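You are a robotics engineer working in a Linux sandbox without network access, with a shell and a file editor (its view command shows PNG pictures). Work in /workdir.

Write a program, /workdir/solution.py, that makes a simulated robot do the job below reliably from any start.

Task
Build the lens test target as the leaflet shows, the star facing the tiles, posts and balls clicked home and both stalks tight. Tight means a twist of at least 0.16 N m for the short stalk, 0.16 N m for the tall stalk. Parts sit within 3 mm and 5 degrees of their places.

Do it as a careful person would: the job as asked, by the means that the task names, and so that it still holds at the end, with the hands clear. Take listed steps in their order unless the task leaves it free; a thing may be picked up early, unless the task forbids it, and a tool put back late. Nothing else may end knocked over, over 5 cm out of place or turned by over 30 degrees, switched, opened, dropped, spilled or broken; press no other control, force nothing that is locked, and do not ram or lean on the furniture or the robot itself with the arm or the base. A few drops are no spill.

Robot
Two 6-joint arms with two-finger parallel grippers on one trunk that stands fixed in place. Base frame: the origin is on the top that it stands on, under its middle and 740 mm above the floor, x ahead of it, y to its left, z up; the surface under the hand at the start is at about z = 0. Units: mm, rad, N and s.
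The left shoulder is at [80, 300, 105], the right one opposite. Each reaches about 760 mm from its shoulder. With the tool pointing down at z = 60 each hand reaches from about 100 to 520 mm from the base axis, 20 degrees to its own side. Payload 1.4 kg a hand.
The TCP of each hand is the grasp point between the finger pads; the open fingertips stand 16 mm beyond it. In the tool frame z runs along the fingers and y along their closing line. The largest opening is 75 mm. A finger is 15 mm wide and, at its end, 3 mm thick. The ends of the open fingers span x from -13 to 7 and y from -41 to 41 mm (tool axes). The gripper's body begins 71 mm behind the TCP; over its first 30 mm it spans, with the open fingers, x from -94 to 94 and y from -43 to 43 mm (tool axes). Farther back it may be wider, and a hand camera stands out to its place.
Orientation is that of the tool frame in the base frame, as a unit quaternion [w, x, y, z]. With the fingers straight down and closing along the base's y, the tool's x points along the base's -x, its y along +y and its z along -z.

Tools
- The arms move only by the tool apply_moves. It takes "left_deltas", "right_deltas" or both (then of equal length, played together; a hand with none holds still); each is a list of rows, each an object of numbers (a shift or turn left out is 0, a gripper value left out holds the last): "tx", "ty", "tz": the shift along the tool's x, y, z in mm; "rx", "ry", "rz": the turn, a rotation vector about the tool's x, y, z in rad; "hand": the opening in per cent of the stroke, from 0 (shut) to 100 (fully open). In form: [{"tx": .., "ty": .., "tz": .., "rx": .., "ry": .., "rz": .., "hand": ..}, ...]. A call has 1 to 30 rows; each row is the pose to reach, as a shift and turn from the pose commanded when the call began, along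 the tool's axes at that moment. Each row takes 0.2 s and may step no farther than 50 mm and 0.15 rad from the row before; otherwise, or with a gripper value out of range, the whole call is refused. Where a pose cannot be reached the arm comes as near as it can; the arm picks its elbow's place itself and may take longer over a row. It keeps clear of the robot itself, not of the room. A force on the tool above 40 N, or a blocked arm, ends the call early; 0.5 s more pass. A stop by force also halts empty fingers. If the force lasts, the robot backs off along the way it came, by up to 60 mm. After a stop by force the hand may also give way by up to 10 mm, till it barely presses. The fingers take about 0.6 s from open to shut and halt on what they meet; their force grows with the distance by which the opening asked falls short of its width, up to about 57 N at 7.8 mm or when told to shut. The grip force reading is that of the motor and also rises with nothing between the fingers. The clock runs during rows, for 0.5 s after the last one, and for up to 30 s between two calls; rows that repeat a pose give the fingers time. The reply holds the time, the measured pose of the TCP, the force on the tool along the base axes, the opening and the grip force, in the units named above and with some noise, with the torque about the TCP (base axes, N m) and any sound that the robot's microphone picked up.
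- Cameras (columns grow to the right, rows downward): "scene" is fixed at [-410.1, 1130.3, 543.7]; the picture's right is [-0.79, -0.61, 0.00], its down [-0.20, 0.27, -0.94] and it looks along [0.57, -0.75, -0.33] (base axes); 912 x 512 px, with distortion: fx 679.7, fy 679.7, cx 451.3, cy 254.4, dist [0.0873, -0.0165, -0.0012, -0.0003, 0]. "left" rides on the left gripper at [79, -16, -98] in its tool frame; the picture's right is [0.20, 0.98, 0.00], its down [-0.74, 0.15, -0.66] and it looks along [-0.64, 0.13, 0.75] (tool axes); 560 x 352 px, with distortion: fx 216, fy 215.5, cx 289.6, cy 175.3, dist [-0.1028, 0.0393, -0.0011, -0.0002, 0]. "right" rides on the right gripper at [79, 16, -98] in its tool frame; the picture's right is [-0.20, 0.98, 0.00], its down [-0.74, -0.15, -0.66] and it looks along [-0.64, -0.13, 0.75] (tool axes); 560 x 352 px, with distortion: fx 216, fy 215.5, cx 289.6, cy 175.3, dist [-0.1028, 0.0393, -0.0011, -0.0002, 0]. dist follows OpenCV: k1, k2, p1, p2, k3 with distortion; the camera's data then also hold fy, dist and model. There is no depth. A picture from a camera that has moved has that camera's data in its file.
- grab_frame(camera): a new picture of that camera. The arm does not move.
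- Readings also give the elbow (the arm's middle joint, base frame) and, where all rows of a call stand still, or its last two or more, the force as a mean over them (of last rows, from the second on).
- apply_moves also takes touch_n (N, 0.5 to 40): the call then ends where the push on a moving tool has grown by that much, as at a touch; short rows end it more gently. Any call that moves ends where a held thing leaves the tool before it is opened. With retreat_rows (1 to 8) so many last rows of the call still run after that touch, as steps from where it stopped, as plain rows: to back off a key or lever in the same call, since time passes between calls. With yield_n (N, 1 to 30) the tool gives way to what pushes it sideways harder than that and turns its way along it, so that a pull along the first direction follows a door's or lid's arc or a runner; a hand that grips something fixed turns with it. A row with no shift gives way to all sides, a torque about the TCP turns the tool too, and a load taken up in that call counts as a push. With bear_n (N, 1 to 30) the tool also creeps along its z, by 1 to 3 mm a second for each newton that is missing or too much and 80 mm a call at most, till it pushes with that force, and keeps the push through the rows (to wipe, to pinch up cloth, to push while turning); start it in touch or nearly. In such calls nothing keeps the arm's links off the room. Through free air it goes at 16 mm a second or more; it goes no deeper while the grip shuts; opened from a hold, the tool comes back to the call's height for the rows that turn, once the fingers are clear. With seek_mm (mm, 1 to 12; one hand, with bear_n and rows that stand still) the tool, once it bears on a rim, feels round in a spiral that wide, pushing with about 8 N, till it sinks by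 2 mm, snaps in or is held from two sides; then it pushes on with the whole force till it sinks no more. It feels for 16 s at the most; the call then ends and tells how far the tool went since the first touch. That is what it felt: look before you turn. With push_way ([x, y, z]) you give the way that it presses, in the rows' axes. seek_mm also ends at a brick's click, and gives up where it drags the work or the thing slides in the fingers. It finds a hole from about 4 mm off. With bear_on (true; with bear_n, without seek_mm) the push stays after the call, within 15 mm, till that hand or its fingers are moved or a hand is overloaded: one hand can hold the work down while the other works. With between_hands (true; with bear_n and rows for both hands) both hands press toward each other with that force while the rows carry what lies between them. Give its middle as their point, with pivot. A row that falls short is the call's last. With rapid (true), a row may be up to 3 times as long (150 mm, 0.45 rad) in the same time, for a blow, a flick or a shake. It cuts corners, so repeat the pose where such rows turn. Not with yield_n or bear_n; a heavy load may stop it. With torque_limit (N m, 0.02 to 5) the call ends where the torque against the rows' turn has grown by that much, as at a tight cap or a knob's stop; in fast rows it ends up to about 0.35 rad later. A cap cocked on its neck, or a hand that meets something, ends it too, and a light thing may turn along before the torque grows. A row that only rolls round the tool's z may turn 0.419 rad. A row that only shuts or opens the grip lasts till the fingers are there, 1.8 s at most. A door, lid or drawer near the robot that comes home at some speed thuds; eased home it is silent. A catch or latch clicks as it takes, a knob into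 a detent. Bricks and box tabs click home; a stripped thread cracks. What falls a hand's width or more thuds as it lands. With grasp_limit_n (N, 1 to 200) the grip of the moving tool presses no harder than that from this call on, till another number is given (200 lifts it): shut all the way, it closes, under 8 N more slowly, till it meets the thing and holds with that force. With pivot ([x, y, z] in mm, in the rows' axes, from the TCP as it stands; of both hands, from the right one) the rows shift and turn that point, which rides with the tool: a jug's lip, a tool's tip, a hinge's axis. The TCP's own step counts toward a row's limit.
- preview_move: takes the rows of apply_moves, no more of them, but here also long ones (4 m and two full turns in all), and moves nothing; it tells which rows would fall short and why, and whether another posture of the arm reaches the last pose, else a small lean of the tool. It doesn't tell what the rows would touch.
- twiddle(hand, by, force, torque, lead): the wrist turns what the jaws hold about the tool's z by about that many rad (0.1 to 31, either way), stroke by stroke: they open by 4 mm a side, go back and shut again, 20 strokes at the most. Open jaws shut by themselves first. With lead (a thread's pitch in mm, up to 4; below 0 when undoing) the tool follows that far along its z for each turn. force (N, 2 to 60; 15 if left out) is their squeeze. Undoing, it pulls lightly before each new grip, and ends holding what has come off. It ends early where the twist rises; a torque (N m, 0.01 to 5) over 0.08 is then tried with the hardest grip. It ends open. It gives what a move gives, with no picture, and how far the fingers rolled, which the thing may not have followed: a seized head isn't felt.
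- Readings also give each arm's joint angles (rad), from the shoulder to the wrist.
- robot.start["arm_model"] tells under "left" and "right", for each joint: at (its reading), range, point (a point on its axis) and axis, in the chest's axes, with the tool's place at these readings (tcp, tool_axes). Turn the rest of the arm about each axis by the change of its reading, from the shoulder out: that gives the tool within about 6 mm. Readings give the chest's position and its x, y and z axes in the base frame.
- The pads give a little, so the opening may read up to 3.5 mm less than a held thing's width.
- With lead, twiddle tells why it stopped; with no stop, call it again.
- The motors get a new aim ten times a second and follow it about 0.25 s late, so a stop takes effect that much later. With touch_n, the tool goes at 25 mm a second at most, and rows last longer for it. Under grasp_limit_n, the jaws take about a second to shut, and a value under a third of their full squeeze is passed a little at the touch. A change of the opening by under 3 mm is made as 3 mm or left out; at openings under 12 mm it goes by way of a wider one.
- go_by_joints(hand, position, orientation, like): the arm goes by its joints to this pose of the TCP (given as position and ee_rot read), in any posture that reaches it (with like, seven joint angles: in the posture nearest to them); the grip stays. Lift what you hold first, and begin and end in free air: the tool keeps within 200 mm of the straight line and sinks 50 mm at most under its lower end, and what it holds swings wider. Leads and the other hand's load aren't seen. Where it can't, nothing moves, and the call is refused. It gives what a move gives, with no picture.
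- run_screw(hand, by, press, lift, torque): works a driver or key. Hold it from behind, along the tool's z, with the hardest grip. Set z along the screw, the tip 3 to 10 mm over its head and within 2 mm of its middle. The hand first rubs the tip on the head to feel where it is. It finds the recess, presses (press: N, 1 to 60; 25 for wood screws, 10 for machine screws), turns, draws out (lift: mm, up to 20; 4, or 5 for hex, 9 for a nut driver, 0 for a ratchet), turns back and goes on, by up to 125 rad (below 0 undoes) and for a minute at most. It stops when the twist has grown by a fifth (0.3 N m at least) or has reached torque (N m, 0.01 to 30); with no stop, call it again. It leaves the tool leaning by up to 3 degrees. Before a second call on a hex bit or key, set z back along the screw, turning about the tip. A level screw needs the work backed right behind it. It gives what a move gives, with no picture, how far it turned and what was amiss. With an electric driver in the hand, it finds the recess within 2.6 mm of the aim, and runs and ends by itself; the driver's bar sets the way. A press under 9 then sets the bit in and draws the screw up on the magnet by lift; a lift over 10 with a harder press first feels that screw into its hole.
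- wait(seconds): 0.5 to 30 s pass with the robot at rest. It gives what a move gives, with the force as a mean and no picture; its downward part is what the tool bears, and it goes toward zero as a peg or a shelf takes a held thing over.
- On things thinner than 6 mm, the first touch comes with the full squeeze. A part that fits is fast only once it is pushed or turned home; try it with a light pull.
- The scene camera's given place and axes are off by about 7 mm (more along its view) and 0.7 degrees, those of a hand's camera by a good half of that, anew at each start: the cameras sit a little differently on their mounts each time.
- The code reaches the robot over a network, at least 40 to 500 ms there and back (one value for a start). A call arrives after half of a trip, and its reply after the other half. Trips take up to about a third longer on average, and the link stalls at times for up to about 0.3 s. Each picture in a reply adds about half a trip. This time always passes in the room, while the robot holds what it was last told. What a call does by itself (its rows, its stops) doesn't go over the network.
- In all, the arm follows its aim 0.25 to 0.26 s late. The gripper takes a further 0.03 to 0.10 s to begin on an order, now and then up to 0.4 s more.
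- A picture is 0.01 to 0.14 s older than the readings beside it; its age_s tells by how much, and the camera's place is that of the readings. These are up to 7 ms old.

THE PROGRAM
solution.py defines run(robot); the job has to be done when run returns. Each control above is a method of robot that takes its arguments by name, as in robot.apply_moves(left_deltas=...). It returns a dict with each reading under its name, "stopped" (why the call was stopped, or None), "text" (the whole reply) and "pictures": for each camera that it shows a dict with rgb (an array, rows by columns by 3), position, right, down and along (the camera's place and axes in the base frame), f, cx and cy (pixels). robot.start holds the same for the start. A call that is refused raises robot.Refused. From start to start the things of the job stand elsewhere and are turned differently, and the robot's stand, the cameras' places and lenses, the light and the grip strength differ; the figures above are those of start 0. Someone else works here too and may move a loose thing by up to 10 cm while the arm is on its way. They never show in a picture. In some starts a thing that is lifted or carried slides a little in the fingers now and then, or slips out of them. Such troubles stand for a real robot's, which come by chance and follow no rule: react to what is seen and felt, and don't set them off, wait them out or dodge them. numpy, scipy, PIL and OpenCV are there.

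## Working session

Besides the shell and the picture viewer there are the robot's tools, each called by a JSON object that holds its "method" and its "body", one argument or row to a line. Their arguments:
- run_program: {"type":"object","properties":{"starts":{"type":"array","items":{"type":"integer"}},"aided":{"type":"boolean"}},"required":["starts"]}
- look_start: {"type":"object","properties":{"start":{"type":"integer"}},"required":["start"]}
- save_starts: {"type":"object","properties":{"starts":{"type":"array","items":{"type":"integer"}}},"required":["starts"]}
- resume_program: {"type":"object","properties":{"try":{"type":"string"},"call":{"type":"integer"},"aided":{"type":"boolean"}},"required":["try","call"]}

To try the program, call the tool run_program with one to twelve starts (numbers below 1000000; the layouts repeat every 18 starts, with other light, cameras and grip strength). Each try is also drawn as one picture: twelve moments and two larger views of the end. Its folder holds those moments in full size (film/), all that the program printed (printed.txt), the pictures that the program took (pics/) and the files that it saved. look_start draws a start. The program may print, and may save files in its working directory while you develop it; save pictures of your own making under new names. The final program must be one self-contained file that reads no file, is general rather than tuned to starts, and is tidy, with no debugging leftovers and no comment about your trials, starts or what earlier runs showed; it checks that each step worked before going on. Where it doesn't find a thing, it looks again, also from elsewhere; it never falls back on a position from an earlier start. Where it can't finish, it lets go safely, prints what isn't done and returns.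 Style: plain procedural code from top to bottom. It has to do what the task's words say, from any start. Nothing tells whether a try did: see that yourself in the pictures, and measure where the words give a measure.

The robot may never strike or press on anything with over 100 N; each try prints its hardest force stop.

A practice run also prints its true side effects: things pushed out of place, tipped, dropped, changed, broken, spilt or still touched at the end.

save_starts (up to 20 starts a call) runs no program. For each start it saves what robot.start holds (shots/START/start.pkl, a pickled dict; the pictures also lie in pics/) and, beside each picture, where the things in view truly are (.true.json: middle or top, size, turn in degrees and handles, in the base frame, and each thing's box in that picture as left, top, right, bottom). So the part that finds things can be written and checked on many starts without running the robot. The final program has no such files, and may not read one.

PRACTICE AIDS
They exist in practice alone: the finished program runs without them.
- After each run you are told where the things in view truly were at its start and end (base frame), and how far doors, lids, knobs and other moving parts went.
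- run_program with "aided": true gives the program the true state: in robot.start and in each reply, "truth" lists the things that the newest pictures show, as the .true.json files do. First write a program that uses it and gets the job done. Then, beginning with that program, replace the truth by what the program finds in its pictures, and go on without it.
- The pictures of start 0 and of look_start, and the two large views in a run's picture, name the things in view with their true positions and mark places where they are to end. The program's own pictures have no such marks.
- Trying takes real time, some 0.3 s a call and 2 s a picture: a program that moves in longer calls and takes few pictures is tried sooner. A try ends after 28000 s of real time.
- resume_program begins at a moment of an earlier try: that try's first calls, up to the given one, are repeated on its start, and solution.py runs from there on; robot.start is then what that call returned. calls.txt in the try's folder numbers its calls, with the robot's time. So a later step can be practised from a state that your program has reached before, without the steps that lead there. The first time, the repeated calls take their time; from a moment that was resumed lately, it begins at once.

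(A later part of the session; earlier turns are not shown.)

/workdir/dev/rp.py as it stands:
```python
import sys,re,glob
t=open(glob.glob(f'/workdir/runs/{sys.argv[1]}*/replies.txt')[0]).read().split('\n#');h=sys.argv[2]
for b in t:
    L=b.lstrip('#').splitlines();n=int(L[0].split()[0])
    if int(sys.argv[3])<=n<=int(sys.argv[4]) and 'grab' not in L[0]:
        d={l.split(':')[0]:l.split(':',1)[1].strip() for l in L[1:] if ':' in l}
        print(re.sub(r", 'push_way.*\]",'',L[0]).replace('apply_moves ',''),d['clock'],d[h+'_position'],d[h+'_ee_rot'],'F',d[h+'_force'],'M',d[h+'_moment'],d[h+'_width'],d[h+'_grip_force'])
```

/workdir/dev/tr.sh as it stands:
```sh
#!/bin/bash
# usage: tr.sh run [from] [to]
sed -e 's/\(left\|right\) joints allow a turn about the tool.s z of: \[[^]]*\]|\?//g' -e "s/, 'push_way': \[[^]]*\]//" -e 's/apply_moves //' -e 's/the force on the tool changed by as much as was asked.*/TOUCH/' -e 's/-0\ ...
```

View /tmp/a.png

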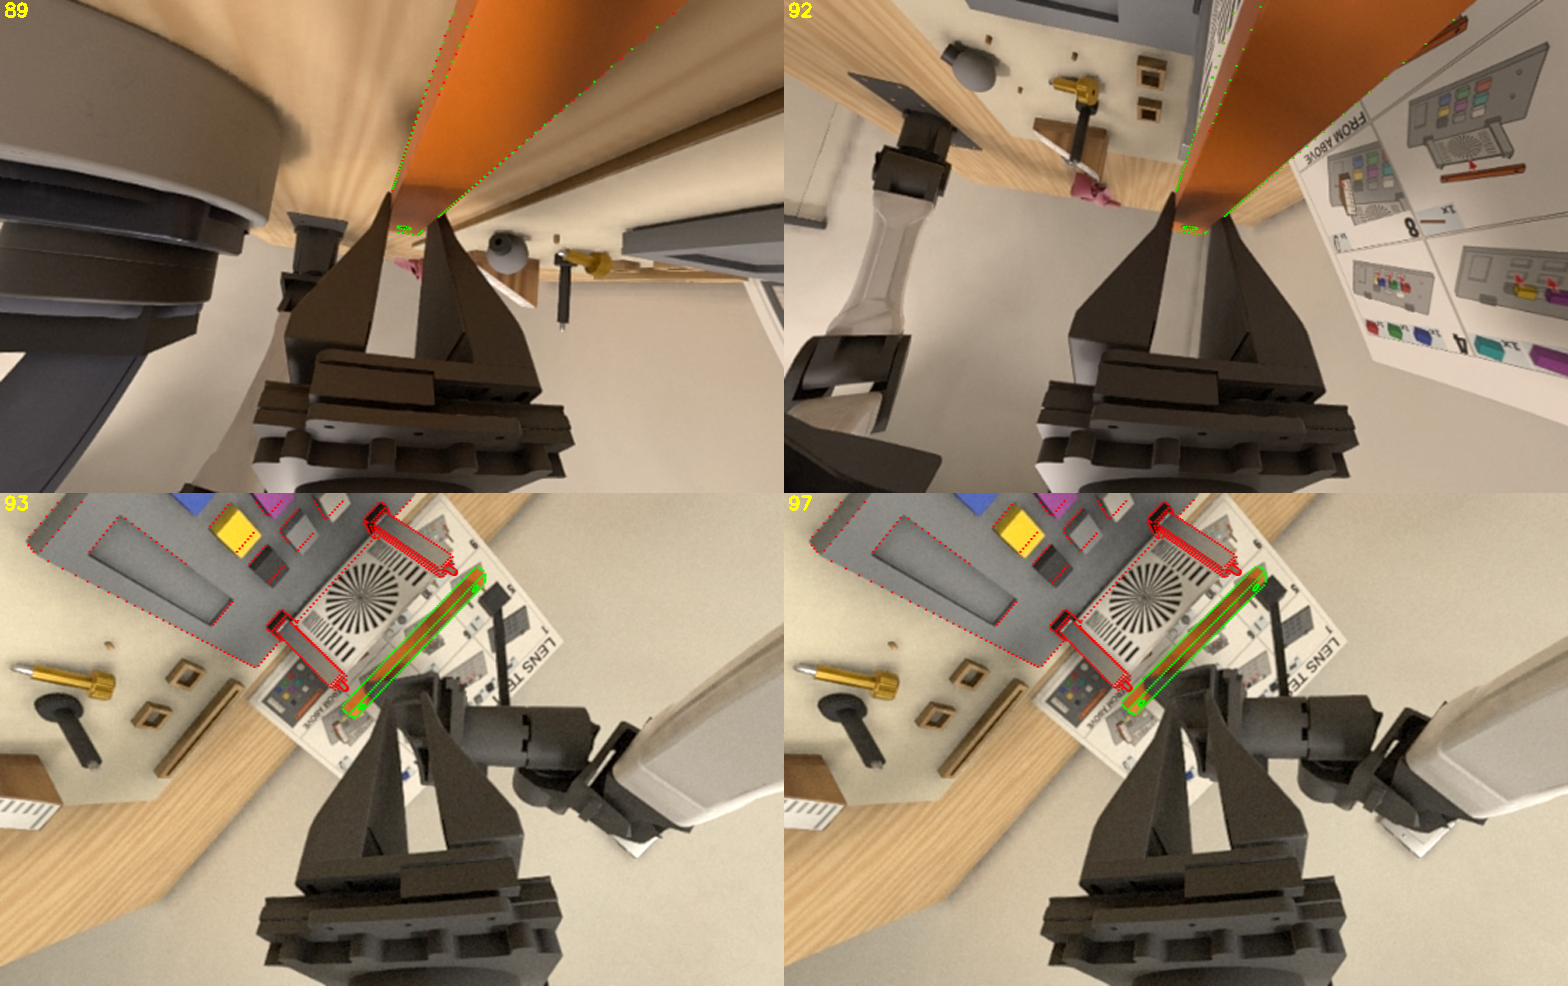

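```bash
cd /workdir/dev; export OMP_NUM_THREADS=1; W=170 ./tr.sh 028_start26 460 570 | grep -v "settle\|   > {}\|creep" | cut -c1-150 | head -52; echo; W=170 ./tr.sh 028_start28 518 560 | grep -v "settle\|creep" | cut -c1-210 | head -20; python3 rp.py 028_start28 right 530 543 | cut -c1-180
```

```text
460 == saved star chart
460 PLAN star chart right 6.58 meet [0 -68.6 54.4] [0.0 0.3 -0.9]
461 get clear 2
464 spot star chart 0.19 0.66 [1.6 -0.3 0.8 -0.4 -0.8 -0.4] <v97>
466    > {'touch_n': 12} F [0.9 -1.2 1.5] w 20.40 
469 in hand 0.74 87 [-1.1 -0.3 -0.3 -0.1 0.7 0.3] free 0.83 [-0.5 -3.2 -3.8 -2.1 0.7 -0.3] <v98>
471 in hand 0.76 79 [0.7 1.2 0.6 0.7 -0.6 0.6] free 0.77 [-0.5 1.8 1.0 1.1 -0.4 1.5] <v99>
474 spot star chart 0.17 0.92 [1.0 -0.1 -0.8 -0.2 0 0.2] <v100>
476    > {'touch_n': 12} F [-3.1 3.6 -1.7] w 19.90 
482 in hand 0.82 111 [-0.2 0.3 0.5 0 0 0.1] free 0.84 [-0.7 0 1.0 -0.3 -0.2 -0.2] <v101>
487 base 0.86 77 [-1.0 -1.2 -0.9 -0.1 0.2 0.1] <v102>
487 base 0.70 417 [-0.6 0.4 -0.1 0 0.2 0] <v103>
487 in hand 0.50 203 [-0.3 -0.5 -1.0 -0.5 0.2 0] free 0.56 [-0.1 1.4 -3.0 0.8 0 0] <v104>
487 SLID
487 witness <v105>
492 over [2.4 -3.6 104.2 -1.2 -1.0 0.1] F [3.1 2.5 12.9] -> 111.19
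495 base 0.91 63 [-2.5 0.2 0.6 0 0.2 0] <v106>
495 base 0.72 409 [-0.5 0 -0.1 0 0.2 0.1] <v107>
495 in hand 0.50 208 [-0.1 1.2 0.3 0.5 0.1 -0.2] free 0.66 [0.5 3.6 -2.5 3.4 -0.1 -0.3] <v108>
495 SLID
495 witness <v109>
500 over [-1.4 -2.4 103.6 -0.8 -0.2 -0.1] F [2.0 1.2 10.5] -> 109.08
506 over [-0.6 -0.8 102.5 -0.4 -0.1 0.3] F [4.0 -0.4 10.3] -> 107.83
512 over [1.5 -13.6 106.3 -3.1 -1.1 -1.5] F [0.7 -4.1 11.9] -> 113.07
515 base 0.80 40 [2.6 -1.4 0.9 -0.2 -0.2 0.3] <v110>
515 base 0.72 386 [-0.6 0.1 0 0 0.3 0] <v111>
515 in hand 0.48 201 [0.2 1.3 -0.1 0.2 0.1 0.3] free 0.49 [-0.8 13.4 -4.1 7.1 0.6 0.3] <v112>
515 witness <v113>
520 over [3.7 -3.9 102.6 -1.1 -1.1 -0.2] F [1.5 0.4 1.7] -> 102.58
526 over [1.6 -0.7 98.7 0 -0.4 -0.2] F [6.5 -1.1 2.0] -> 98.66
527 over [2.9 -9.5 92.3 -2.5 -1.5 -0.9] F [-2.8 0.6 7.5] -> 96.17
527 over [2.9 -9.5 92.3 -2.5 -1.5 -0.9] F [-2.8 0.6 7.5] -> 96.17
527 over [2.9 -9.5 92.3 -2.5 -1.5 -0.9] F [-2.8 0.6 7.5] -> 96.17
528   press 3 [-2.0 -0.3 -1.5] joints off [-0.4 -3.6 9.6 -11.1 12.6 -3.8] trim [11.1 -12.6 3.8] lead 9.79
529   press 6 [4.8 -2.1 8.5] joints off [1.2 -0.8 1.4 -1.5 9.5 -8.3] trim [12.6 -22.1 12.1] lead 20.29
529 over [2.1 3.4 91.4 0.9 -0.2 0.2] F [4.8 -2.1 8.5] -> 95.61
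530 over [1.0 0.6 113.9 0.1 -0.3 0.1] F [1.5 -0.4 0.4] -> 113.86
535 over [2.1 -1.8 100.1 -0.3 -0.6 -0.3] F [4.7 -0.5 2.4] -> 100.40
536 over [4.2 -7.2 92.5 -1.8 -1.6 -0.6] F [1.0 -0.1 8.7] -> 97.08
536 over [4.2 -7.2 92.5 -1.8 -1.6 -0.6] F [1.0 -0.1 8.7] -> 97.08
536 over [4.2 -7.2 92.5 -1.8 -1.6 -0.6] F [1.0 -0.1 8.7] -> 97.08
537   press 3 [-2.6 0.6 -2.3] joints off [0.9 -7.2 15.1 -12.6 14.4 -13.8] trim [12.6 -14.4 13.8] lead 9.68
538   press 6 [-3.1 0.7 0.4] joints off [-1.2 0.7 -1.8 3.1 18.6 -10.5] trim [9.5 -33.0 24.2] lead 20.29
538 over [3.0 5.0 91.4 1.4 -0.4 0.4] F [-3.1 0.7 0.4] -> 91.42
539 over [4.1 0.2 116.1 0.1 -1.2 0.1] F [-6.0 2.3 -5.6] -> 116.14
542 base 0.89 69 [-0.8 -0.5 -0.2 0 0 0.1] <v114>
542 base 0.75 410 [0 -0.9 -0.8 -0.1 0 -0.1] <v115>
542 in hand 0.44 237 [0.2 1.5 -1.0 0.5 0.4 0.6] free 0.42 [0.6 0.7 -3.7 0.9 0.2 0.7] <v116>
542 witness <v117>
547 over [0.7 -3.6 103.4 -0.9 -0.5 -0.2] F [3.9 -0.8 9.8] -> 108.59
553 over [4.6 -2.9 100.1 -0.6 -0.8 -0.1] F [-4.9 1.5 -4.0] -> 100.06
554 over [5.1 -7.6 91.8 -2.0 -1.7 -0.5] F [2.4 -0.6 10.8] -> 97.85

518 == saved star chart
518 PLAN star chart right 9.73 meet [0 -67.0 55.0] [0.0 0 -1.0]
520 get clear 2
521 travel right 2
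525 spot star chart 0.31 0.94 [-0.9 -0.4 -0.6 0.7 -3.1 -0.5] <v106>
527    > {'touch_n': 12} F [-0.4 0.4 0.8] w 20.50 
531 in hand 0.77 82 [-0.5 -1.0 -0.2 -0.7 0.2 0.3] free 0.80 [-0.7 -2.1 -1.4 -1.5 0.4 0.2] <v107>
533 in hand 0.66 81 [0.1 0 0.2 0 -0.2 -0.1] free 0.81 [-6.2 10.2 1.6 2.1 -0.7 3.0] <v108>
536 spot star chart 0.17 0.83 [1.7 -0.8 -1.4 -0.4 0.4 -0.1] <v109>
538    > {'touch_n': 12} F [-2.1 3.0 -0.8] w 20.00 
542    > {} F [-2.5 -3.5 -0.6] w 15.50 stops so far: 1, the hardest at 44 N|stopped in row 9 (right hand): the force on the tool passed its limit at 44 N (the readings ar
542 TROUBLE star chart the right arm was held up (stopped in row 9 (right hand): the force on the tool passed its limit at 44 N (the readings are from after the stop); th
542 == saved star chart
543    > {} F [0.9 -0.2 0.1] w 11.50 stops so far: 1, the hardest at 44 N|stopped in row 7 (right hand): the held thing left the tool; the commanded pose is now the measu
543 TROUBLE star chart the right arm was held up (stopped in row 7 (right hand): the held thing left the tool; the commanded pose is now the measured one)
543 == saved star chart
544    > {} F [1.7 -0.7 1.9] w 11.50 stops so far: 1, the hardest at 44 N
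545    > {} F [2.7 -1.1 2.4] w 3.00 stops so far: 1, the hardest at 44 N
546    > {} F [0.6 0.4 4.5] w 11.50 stops so far: 1, the hardest at 44 N
548 base 0.74 24 [-0.4 0.5 -0.6 0.1 0 0] <v110>
530 {} (1.3s real) 873.7 [476.6, -404.5, 78.9] [0.05, -0.697, 0.715, -0.017] F [1.7, -0.8, -2.3] M [-0.04, -0.02, -0.03] 3.0 53.9
532 {} (2.5s real) 878.0 [425.4, -127.1, 233.5] [-0.516, 0.691, -0.41, 0.297] F [3.9, 0.2, 1.6] M [-0.11, 0.05, 0.08] 3.0 53.7
534 {} (2.3s real) 882.6 [425.3, -127.1, 233.1] [-0.516, 0.691, -0.41, 0.297] F [2.5, 0.9, 1.0] M [-0.09, 0.01, 0.03] 3.0 54.3
535 {} (2.4s real) 886.3 [425.2, -127.2, 233.0] [-0.516, 0.691, -0.41, 0.297] F [0.7, 0.2, 0.0] M [-0.08, 0.02, 0.08] 3.0 53.8
537 {} (0.8s real) 887.9 [425.2, -127.1, 233.0] [-0.516, 0.691, -0.41, 0.297] F [1.5, -0.1, -0.3] M [-0.04, 0.06, 0.06] 3.0 53.8
538 {'touch_n': 12} (1.0s real) 889.9 [425.2, -127.1, 233.0] [-0.516, 0.691, -0.41, 0.297] F [1.4, 0.2, 0.4] M [-0.07, 0.02, 0.06] 3.0 54.5
539 {} (0.8s real) 891.0 [425.3, -127.2, 233.5] [-0.517, 0.69, -0.411, 0.298] F [2.6, 0.4, 0.8] M [-0.09, 0.16, 0.08] 3.0 53.8
540 {} (0.9s real) 892.5 [425.6, -127.4, 236.2] [-0.52, 0.687, -0.41, 0.3] F [-0.1, -0.5, 1.2] M [-0.05, 0.01, 0.01] 11.0 0.0
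541 {} (0.9s real) 893.8 [401.0, -139.8, 245.7] [-0.524, 0.686, -0.407, 0.299] F [4.6, 0.6, 1.8] M [-0.01, -0.06, 0.09] 11.2 0.0
542 {} (1.7s real) 896.9 [371.7, -187.4, 247.8] [-0.461, 0.674, -0.576, 0.028] F [-2.5, -3.5, -0.6] M [-0.36, -1.12, 1.4] 15.5 52.8
543 {} (2.1s real) 900.0 [340.4, -322.2, 238.1] [0.38, -0.365, 0.849, -0.032] F [0.9, -0.2, 0.1] M [0.01, -0.03, -0.01] 11.5 0.0
```

```bash
cd /workdir/src; wc -l *; cat 76_find.py 80_plan.py 82_hold.py
```

```text
   211 10_geometry.py
   141 20_solids.py
    34 30_shapes.py
    94 32_parts.py
   138 40_vision.py
    25 50_calibration.py
   109 55_clearance.py
   213 60_motion.py
    98 70_survey.py
   152 72_base.py
   159 74_search.py
    96 76_find.py
   223 80_plan.py
    73 82_hold.py
   100 84_take.py
   164 86_put.py
    92 88_finish.py
   101 90_run.py
  2223 total


FINDING_ORDER = ("post", "chart", "ramp", "rail", "tile", "stalk", "ball")
TABLE_LOW, TABLE_HIGH = np.array([-30, -780]), np.array([600, 780])


def credible(part, result):
    """Bare steel looks much like the mat and the chart shows little from above, so less is asked of them.
    Clear edges make up for a doubtful colour."""
    return result.score > {"post": 0.09, "chart": 0.15}.get(part.kind, 0.2) or result.support > 0.65 and result.colour > 0.1


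def settled(world, part, at):
    """A fitted pose put down on the floor, and levelled if it nearly lies in one of the part's ways."""
    centre = pose(part.form.centre)
    for rest in part.rests:
        up = at[:3, :3] @ rest[2, :3]
        if part.form.round_z:
            up = unit(at[:3, 2] * rest[2, 2] + unit(EZ - at[:3, 2] * at[2, 2]) * np.hypot(*rest[2, :2]))
        if np.linalg.norm(up - EZ) * part.form.radius < 2.5:
            at = pose((at @ centre)[:3, 3], swing(up, EZ) @ at[:3, :3]) @ inverse(centre)
    spheres = part_spheres(part.form, at)
    return shifted(at, (floor_at(world, spheres[:, :3]) - spheres[:, 2] + spheres[:, 3]).max() * EZ)


def search(world, parts, views, low=TABLE_LOW, high=TABLE_HIGH):
    """Looks, in the views of a stretch of the table, for those of the parts that have no pose."""
    for kind in FINDING_ORDER:
        alike = [part for part in parts if part.kind == kind and part.at is None]
        chart = tint_map(world, views, low, high, known_things(world)) if alike else None
        for part in alike:
            result = appraise(world, part, candidates(chart, part), views)
            part.at = settled(world, part, result.at) if credible(part, result) else None
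            trace("found", part.name, result.score, result.score and result.at[:3, 3])  # dev


def holder_pose(world, part):
    return world.mat @ pose([*HOLDER_PLACES[part.name], MAT.high[2]])


def in_holder(world, part, place):
    return part.name in HOLDER_PLACES and np.linalg.norm(holder_pose(world, part)[:2, 3] - place[:2]) < 12


def find_in_holders(world, parts, views):
    """The posts and the chart are first looked for in their holders on the mat, unless they were carried off."""
    held = [part for part in parts if part.name in HOLDER_PLACES and (part.last is None or in_holder(world, part, part.last))]
    for part in held:
        part.at = holder_pose(world, part)
    for part in held:
        result = appraise(world, part, [part.at @ spin(EY, lean * DEG) for lean in (-3, 3)], views, belief((3, 3, 1), 2), rounds=1)
        part.at = result.at if credible(part, result) else None
        trace("found", part.name, result.score, result.score and result.at[:3, 3])  # dev


def find(world, part):
    """Looks for a part round where it last was, and then all over the table."""
    for attempt in range(4):
        if part.last is not None and attempt % 2 == 0:
            middle, reach = np.clip(part.last[:2], TABLE_LOW + 100, TABLE_HIGH - 100), 170 + 50 * attempt
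            views, low, high = look_round(world, np.r_[middle, BASE_TOP]), middle - reach, middle + reach
        else:
            views, low, high = [view for arm in world.arms.values() for view in tour(world, arm, 0.12)], TABLE_LOW, TABLE_HIGH
        if len(views) > 1:
            find_in_holders(world, [part], views)
            search(world, [part], views, np.maximum(low, TABLE_LOW), np.minimum(high, TABLE_HIGH))
        trace("FIND", part.name, attempt, len(views), part.at is not None and part.at[:3, 3])  # dev
        if part.at is not None:
            return
    raise Failed(f"the {part.name} is nowhere to be seen")


def take_stock(world, views):
    """Calibrates on the first views, and finds the base and the parts in them."""
    for arm in world.arms.values():
        measure_mount(arm, [view for view in views if view.hand == arm.name])
    for view in views:
        aim_view(world.arms[view.hand], view)
    calibrate_on_base(world, views)
    find_in_holders(world, world.parts, views)
    resight(world, views)
    search(world, world.parts, views)
    world.floors = [(TABLE, np.eye(4)), (MAT, world.mat), (HOLDERS, world.mat), (BASE, world.base)]
    world.fixtures = world.trunk + [(LEAFLET, world.mat), (OUTSKIRTS, world.mat)]


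def take_stock_again(world, views):
    """Calibrates anew on more views, and mends the parts' poses by them."""
    resight(world, views)
    for part in world.parts:
        if part.at is not None and part.name not in HOLDER_PLACES:
            result = appraise(world, part, [part.at], views)
            trace("again", part.name, result.score, result.score and gap(result.at, part.at) / [1, 1, 1, DEG, DEG, DEG])  # dev
            part.at = settled(world, part, result.at) if credible(part, result) else None
    find_in_holders(world, world.parts, views)
    search(world, world.parts, views)
# ---------------------------------------------------------------- choosing grips

# For each kind of part: how far above its seat it first meets the base or what stands on it.
ENTRY = {"tile": POCKET, "post": SOCKET_HEIGHT, "chart": POST_HEIGHT - SOCKET_HEIGHT, "rail": 13, "ramp": POCKET,
         "stalk": STUD_HEIGHT, "ball": 9}
HOVER, LIFT, STANDOFF = 12.0, 25.0, 40.0
LOOSE_GAP, WIDE_GAP, NARROW_GAP, RELEASE_GAP = 22.0, 16.0, 8.0, 7.0
CHART_DROPS = (0, 15, 30, 45)


def pinches(azimuths, width, points, pitches, cost=0.0):
    """Grips that close across z on each point (x, y, z, how far along the fingers it lies, cost).
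    At azimuth 0 they close along y; the fingers are pitched from straight down by each angle."""
    grips = []
    for azimuth, point, pitch, flip in itertools.product(azimuths, points, pitches, (0, np.pi)):
        rot = turn(azimuth * DEG * EZ) @ turn(pitch * DEG * EY) @ DOWN @ turn(flip * EZ)
        grips.append((pose(point[:3], rot) @ pose([1, 0, -point[3]]), width, cost + point[4] + (pitch / 70) ** 2))
    return grips


def grip_list(part):
    steep = range(-90, 91, 15)
    if part.kind == "tile":
        return pinches((0, 90), 27.9, [(0, 0, 13, 11, 0), (0, 0, 11, 11, 0.3), (0, 0, 15, 10, 0.3)], range(-40, 41, 10))
    if part.kind == "post":
        points = [(0, 0, z, 3, cost) for z, cost in ((108, 0.3), (90, 0), (70, 0), (50, 0))]
        return pinches((0,), 19.8, points, steep, 0.2) + pinches((90,), 16, points, steep)
    if part.kind == "chart":
        points = [(0, y, z, 5, (y / 70) ** 2 + (90 - z) / 80) for y in range(-66, 67, 22) for z in (90, 70, 50, 25)]
        return pinches((90,), 4, points, range(-110, 111, 10))
    if part.kind == "rail":
        points = [(0, y, z, 11, (y / 50) ** 2 + (z - 7) / 4) for y in range(-66, 67, 22) for z in (7, 9.5)]
        return pinches((90,), 20, points, range(-70, 71, 10))
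    if part.kind == "ramp":
        return pinches((0,), 35.8, [(10, 0, 28, 5, 0), (25, 0, 38, 5, 0.2), (-5, 0, 22, 7, 0.3)], range(-75, 76, 15))
    if part.kind == "stalk":
        top, across = part.form.high[2] - 9, [side * angle for side in (1, -1) for angle in range(30, 141, 10)]
        return (pinches((0, 90), 12.9, [(0, 0, z, 5, abs(top - 13 - z) / 30) for z in np.arange(top - 13, 31, -15)], (0,))
                + pinches((0,), 12.9, [(0, 0, z, along, (along - 8) / 8) for z in (29, top - 9) for along in (8, 11.5)], across)
                + pinches((0,), FOOT_WIDTH, [(0, 0, 7, 7, 0)], across))
    return pinches((0,), 37.9, [(0, 0, BALL_MIDDLE, 4, 0), (0, 0, BALL_MIDDLE, 9, 0.3)], range(-90, 91, 10))


def grips_of(part):
    """The part's grips as arrays: tool pose in the part's frame, width and cost."""
    if not hasattr(part, "grips"):
        at, width, cost = (np.array(column) for column in zip(*grip_list(part)))
        keep = room(carry(at, BODY_SPHERES[:, :3]), BODY_SPHERES[:, 3], [(part.form, np.eye(4))]) > 8
        part.grips = Record(at=at[keep], width=width[keep], cost=cost[keep], ease=0.0)
    return part.grips


def backed(tool, distance):
    return tool @ pose(-distance * EZ)


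def turned_alike(part, at):
    """The poses in which the part fills the same place."""
    return at @ spin(EZ, np.arange(part.turns) * 2 * np.pi / part.turns)


def strain(world, arm, part, stations, openings, ease=0.0):
    """The cost of visiting each row of tool poses at its opening; inf where that is impossible.
    With ease, so many mm less room are asked for."""
    joints, margin = joints_for(arm, stations)
    margin = margin.min(1)
    cost = np.where(margin > 0.04 - 0.015 * ease, 3 * np.clip(1 - margin / 0.25, 0, 1) ** 2, np.inf)
    others = obstacles_for(world, arm, part)[len(world.floors):]

    def batches():
        for opening in np.unique(openings):
            rows = np.flatnonzero(np.isfinite(cost) & (openings == opening))
            for first in range(0, len(rows), 100):
                yield rows[first:first + 100], hand_spheres(arm.name, opening)

    for rows, spheres in batches():
        low = room(carry(stations[rows, 0], spheres[:, :3]), spheres[:, 3] + 7 * (spheres[:, 3] > 10), world.floors, 4)
        cost[rows] += np.where(low > 0.3 - ease, 0.8 * (1 - low / 4) ** 2, np.inf)
    for rows, spheres in batches():
        side = arm_room(arm, joints[rows], spheres, others, 12).min(1)
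        cost[rows] += np.where(side > 1 - ease / 2, 4 * (1 - side / 12) ** 3, np.inf)
    return cost


def cheapest(costs, poses):
    """For each grip, the least of its costs over several poses, and that pose."""
    best = costs.argmin(0)
    return costs[best, np.arange(costs.shape[1])], poses[best]


def pick_poses(world, part, at, loosely):
    """The poses that grips may assume for a part that lies so, and their costs. Closing fingers true up a slight twist."""
    if part.form.round_z and tilt(at) < 0.3:
        return turned_alike(part, at)[::2], 0
    if part.form.round_z:
        at = at @ spin(EZ, np.arctan2(-at[2, 1], -at[2, 0]))
    if part.kind == "chart":
        return at @ spin(EY, np.array([0, -2, -4]) * DEG), np.array([0, 0.5, 1.5])
    if not loosely:
        return at[None], 0
    twists = unit(world.dice.normal(size=(80, 3))) * np.linspace(0.1, 0.6, 80)[:, None]
    return at @ pose(part.form.centre, turn(twists)) @ pose(-part.form.centre), 20 * (twists ** 2).sum(1)


def pick_costs(world, arm, part, at, spare, loosely=False):
    """For each grip: the cost of taking the part with the fingers so much wider than it, and the pose that this assumes."""
    grips, (poses, extra) = grips_of(part), pick_poses(world, part, at, loosely)
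    tools = (poses[:, None] @ grips.at).reshape(-1, 4, 4)
    stations = np.stack([tools, backed(tools, 15), backed(tools, STANDOFF), shifted(tools, LIFT * EZ)], 1)
    costs = strain(world, arm, part, stations, np.tile(grips.width + spare, len(poses)))
    costs += 6 * tools[:, 2, 1] ** 2 + 0.5 * (1 + tools[:, 2, 2]) + (spare < WIDE_GAP)
    for hand, tool in part.shunned:
        costs += 4 * (hand == arm.name) * np.exp(-((gap(tools, tool) / [40, 40, 40, 0.4, 0.4, 0.4]) ** 2).sum(1))
    return cheapest(costs.reshape(len(poses), -1) + np.reshape(extra, (-1, 1)), poses)


def put_costs(world, arm, part, grips, poses, hover):
    """For each of the poses and each grip: the cost of lowering the part there from so high, and leaving it."""
    tools = (poses[:, None] @ grips.at).reshape(-1, 4, 4)
    hover = np.repeat(hover * np.ones(len(poses)), len(grips.at))[:, None] * EZ
    stations = np.stack([tools, shifted(tools, hover / 2), shifted(tools, hover), backed(tools, 30)], 1)
    return strain(world, arm, part, stations, np.tile(grips.width + RELEASE_GAP, len(poses)), grips.ease).reshape(len(poses), -1)


def seat_costs(world, arm, part, grips):
    """For each grip: the cost of seating the part, and the pose in which it is let go."""
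    seats, drops = turned_alike(part, world.base @ part.seat), np.array(CHART_DROPS if part.kind == "chart" else [0])
    seats = shifted(seats, drops[:, None] * EZ)
    usable = (grips.at[:, 2, 2] < -0.99) | (part.kind != "stalk")
    costs = np.full((len(seats), len(usable)), np.inf)
    if usable.any():
        chosen = Record(at=grips.at[usable], width=grips.width[usable], ease=grips.ease)
        costs[:, usable] = put_costs(world, arm, part, chosen, seats, ENTRY[part.kind] + HOVER - drops)
    return cheapest(costs + drops[:, None] / 12 + grips.cost, seats)


def free_spots(world, part, rest):
    """Poses on the open mat or table in which the part could be put down, in random order."""
    others, lying = world.fixtures + known_things(world, part), resting(part.form, rest)
    for _ in range(1500):
        place = np.r_[world.dice.uniform((150, -450), (480, 450)), 0]
        at = pose(place + floor_at(world, place) * EZ, turn(world.dice.uniform(0, 2 * np.pi) * EZ)) @ lying
        spheres = part_spheres(part.form, at)
        round_it = (spheres[:, None, :3] + ring(8, 0, count=4)).reshape(-1, 3)
        if np.ptp(floor_at(world, round_it)) == 0 and room(spheres[None, :, :3], spheres[:, 3], others)[0] > 20:
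            yield at


def hands_apart(part, arms, grips):
    """The gap between two hands at these two of a part's grips, also while they come and go."""
    hands = [hand_spheres(arm.name, part.grips.width[grip] + WIDE_GAP) for arm, grip in zip(arms, grips)]
    near, far = ([carry(backed(part.grips.at[grip], back), hand[:, :3]) for hand, grip in zip(hands, grips)] for back in (0, 25))
    return min((cdist(one, two) - hands[0][:, 3:] - hands[1][:, 3]).min() for one, two in (near, (near[0], far[1]), (far[0], near[1])))


def meeting(world, part, arms, grips):
    """A pose in the air in which one hand can pass the part on to the other, and its cost."""
    places = world.dice.uniform((200, -150, 170), (400, 150, 330), (4000, 3))
    poses = pose(places, Rotation.random(len(places), random_state=world.dice).as_matrix()) @ pose(-part.form.centre)
    grips = part.grips.at[list(grips)]
    solved = [joints_for(arm, np.stack([backed(poses @ grip, back) for back in (0, STANDOFF)], 1)) for arm, grip in zip(arms, grips)]
    margin = np.min([margins.min(1) for _, margins in solved], 0)
    for index in np.argsort(-margin)[:min(12, (margin > 0.1).sum())]:
        rows = [joints[index] for joints, _ in solved]
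        gaps = [arm_room(arm, joints, hand_spheres(arm.name, 40, (part.form, inverse(grip))), obstacles_for(world, arm, part)[:-2])
                for arm, joints, grip in zip(arms, rows, grips)]
        if np.min(gaps) >= 25 and cdist(*[link_centres(arm.name, joints[0]) for arm, joints in zip(arms, rows)]).min() > 150:
            return 3 * np.clip(1 - margin[index] / 0.25, 0, 1) ** 2, poses[index]
    return np.inf, None


def best_way(world, part, loosely):
    """The cheapest way to take a part: straight to its seat, by the other hand, or by a spot on the table."""
    arms, grips, spares = list(world.arms.values()), grips_of(part), (LOOSE_GAP,) if loosely else (WIDE_GAP, NARROW_GAP)
    picks = [[pick_costs(world, arm, part, part.at, spare, loosely) for spare in spares] for arm in arms]
    costs = np.array([[cost for cost, _ in row] for row in picks])
    takes, seats = costs.min(1), np.array([seat_costs(world, arm, part, grips)[0] for arm in arms])

    def way(cost, which, grip, spot=None, meeting_at=None, second=None):
        spare = costs[which, :, grip].argmin()
        twist = inverse(part.at) @ picks[which][spare][1][grip]
        return Record(cost=cost, arm=arms[which], grip=twist @ grips.at[grip], width=grips.width[grip],
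                      opening=grips.width[grip] + spares[spare], spot=spot, meeting=meeting_at, second=second,
                      grasp=inverse(twist @ grips.at[grip] if part.kind == "ball" else grips.at[grip]))

    def lowest(totals):
        return (totals.min(), *np.unravel_index(totals.argmin(), totals.shape))

    best = way(*lowest(takes + seats))
    for which in range(2) if part.kind not in ("tile", "ball") else ():
        pair, totals = (arms[which], arms[1 - which]), (takes[which] + grips.cost / 2)[:, None] + seats[1 - which] + 3.5
        pairs = zip(*np.unravel_index(np.argsort(totals, None)[:2500], totals.shape))
        hopeful = itertools.takewhile(lambda both: totals[both] < best.cost, pairs)
        apart = ((both, hands_apart(part, pair, both)) for both in hopeful)
        for both, clear in itertools.islice((row for row in apart if row[1] > 8), 16):
            cost, at = meeting(world, part, pair, both)
            cost += totals[both] + max(0, 20 - clear) / 6
            if cost < best.cost:
                best = way(cost, which, both[0], meeting_at=at, second=both[1])
    for at in itertools.islice(free_spots(world, part, part.rests[0]), 0 if part.kind == "chart" else 30):
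        if best.cost < takes.min() + 6:
            break
        rests = np.array([pick_costs(world, arm, part, at, WIDE_GAP)[0] for arm in arms])
        cost, which, grip = lowest(takes + rests + grips.cost + 4 + (rests + seats).min())
        if cost < best.cost:
            best = way(cost, which, grip, spot=at)
    return best


def at_rest(world):
    """The world as it is when both arms are parked."""
    arms = {hand: Record(**dict(vars(arm), joints=mirrored(hand, PARKED))) for hand, arm in world.arms.items()}
    return Record(**dict(vars(world), arms=arms))


def plan_for(world, part):
    plan = best_way(at_rest(world), part, False)
    if plan.cost > 14 and part.kind not in ("chart", "rail"):
        plan = min(plan, best_way(at_rest(world), part, True), key=lambda way: way.cost)
    if not np.isfinite(plan.cost):
        raise Failed(f"no grip reaches the {part.name}")
    plan.arm = world.arms[plan.arm.name]
    return plan
# ---------------------------------------------------------------- seeing what a hand holds

def nearest_alike(part, at, other):
    """Of the poses in which the part fills the same place, the one that is turned most like another."""
    if part.form.round_z:
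        return pose(at[:3, 3], swing(other[:3, 2], at[:3, 2]) @ other[:3, :3])
    poses = turned_alike(part, at)
    return poses[np.linalg.norm(gap(poses, other)[:, 3:], axis=1).argmin()]


def fit_held(world, arm, views, tool):
    """Finds how the part sits in the fingers of a hand at this tool pose, also if it has slid there."""
    part, screens, expected = arm.load, known_things(world), tool @ arm.taken
    axes = np.kron(np.eye(2), tool[:3, :3])
    held = axes @ belief((2, 0.5, 2), (1, 3, 1)) @ axes.T if len(views) > 1 else belief(0.5, 0.6)
    result = fit_shape(part.form, tool @ arm.grasp, views, (4, 3, 2, 2), held, expected, screens)
    free = axes @ belief((5, 0.5, 5), (25, 25, 25) if part.kind == "ball" else (1, 10, 1)) @ axes.T
    swung = [tool @ spin(EY, angle * DEG) @ arm.taken for angle in (0, -7, 7)]
    starts = swung + [shifted(expected, -slide * EZ) for slide in (-4, 4, 9)]
    slid = fits(part.form, starts, views, (7, 5, 3, 2), free, expected, screens)
    trace("in hand", result.support, result.count, gap(result.at, expected) / [1, 1, 1, DEG, DEG, DEG], "free", slid.support, gap(slid.at, expected) / [1, 1, 1, DEG, DEG, DEG], view=views[0], items=[(part.form, slid.at), (part.form, result.at)])  # dev
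    if slid.support > max(result.support + 0.03 if len(views) > 1 else result.support * 1.15 + 0.08, 0.3):
        result, arm.taken = slid, inverse(tool) @ slid.at
        trace("SLID")  # dev
    arm.grasp = inverse(tool) @ result.at


def gauge(world):
    """The base with the posts and stalks that stand in it."""
    standing = [part for part in world.parts if part.placed and part.kind in ("post", "stalk")]
    solids = BASE.solids + [moved(piece, part.seat[:3, 3]) for part in standing for piece in part.form.solids]
    return shape(solids, BASE.rims), [(part.form, part.at) for part in world.parts if part.at is not None and part not in standing]


def fit_gauge(world, view):
    """Fits the base in a view: near where the arm's readings put it and, failing that, as if it had been pushed aside."""
    form, screens = gauge(world)
    screens += [(arm.load.form, held_pose(arm)) for arm in world.arms.values() if arm.load]
    middle = world.base @ pose(form.centre)
    lever = carried_over(middle[:3, 3] - view.at[:3, 3])
    doubt = lever @ np.linalg.inv(belief(2, 0.5)) @ lever.T
    result = fit_shape(form, world.base, [view], (6, 4, 3, 2, 2), np.linalg.inv(doubt), None, screens)
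    for enough, spread, count in ((0.65, doubt, 10), (0.5, doubt + np.diag([8, 8, 0, 0, 0, 2.5 * DEG]) ** 2, 30)):
        if result.support < enough and (result.count > 150 or spread is doubt):
            starts = nudge(middle, world.dice.multivariate_normal(np.zeros(6), 1.5 * spread, count)) @ pose(-form.centre)
            again = fits(form, [result.at, *starts], [view], (6, 4, 3, 2, 2), np.linalg.inv(spread), world.base, screens)
            result = again if spread is doubt or again.support > 0.55 else result
    trace("base", result.support, result.count, gap(result.at, world.base) / [1, 1, 1, DEG, DEG, DEG], view=view, items=[(form, result.at)])  # dev
    return result


def anchor(world, views):
    """Corrects the views' poses by where they show the base, and gives the first one's correction.
    The arms' calibration learns from them; if the base has slid, it and its parts get new poses."""
    results = [fit_gauge(world, view) for view in views]
    good = [(view, result) for view, result in zip(views, results) if result.support > 0.55 and result.count > 120]
    slide = np.median([gap(result.at, world.base) for _, result in good] or [np.zeros(6)], 0) * [1, 1, 0, 0, 0, 1]
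    if np.linalg.norm(slide * [1, 1, 0, 0, 0, 150]) > 4.5:
        trace("BASE MOVED", slide / [1, 1, 1, DEG, DEG, DEG])  # dev
        change = nudge(world.base, slide) @ inverse(world.base)
        world.base = change @ world.base
        world.floors[-1] = (BASE, world.base)
        for part in world.parts:
            part.at = change @ part.at if part.placed else part.at
    for view, result in good:
        sightings = world.arms[view.hand].sightings
        if all(np.abs(old.joints - view.joints).max() > 0.15 for old in sightings):
            sightings.append(Record(joints=view.joints, play=view.play, base=world.base, seen=inverse(view.at) @ result.at,
                                    noise=np.linalg.inv(result.info + belief(15, 3))))
    patches = [world.base @ inverse(result.at) if result.support > 0.3 else np.eye(4) for result in results]
    for view, patch in zip(views, patches):
        view.at, view.screens[0] = patch @ view.at, (view.screens[0][0], patch @ view.screens[0][1])
    return patches[0] if views else np.eye(4)
```

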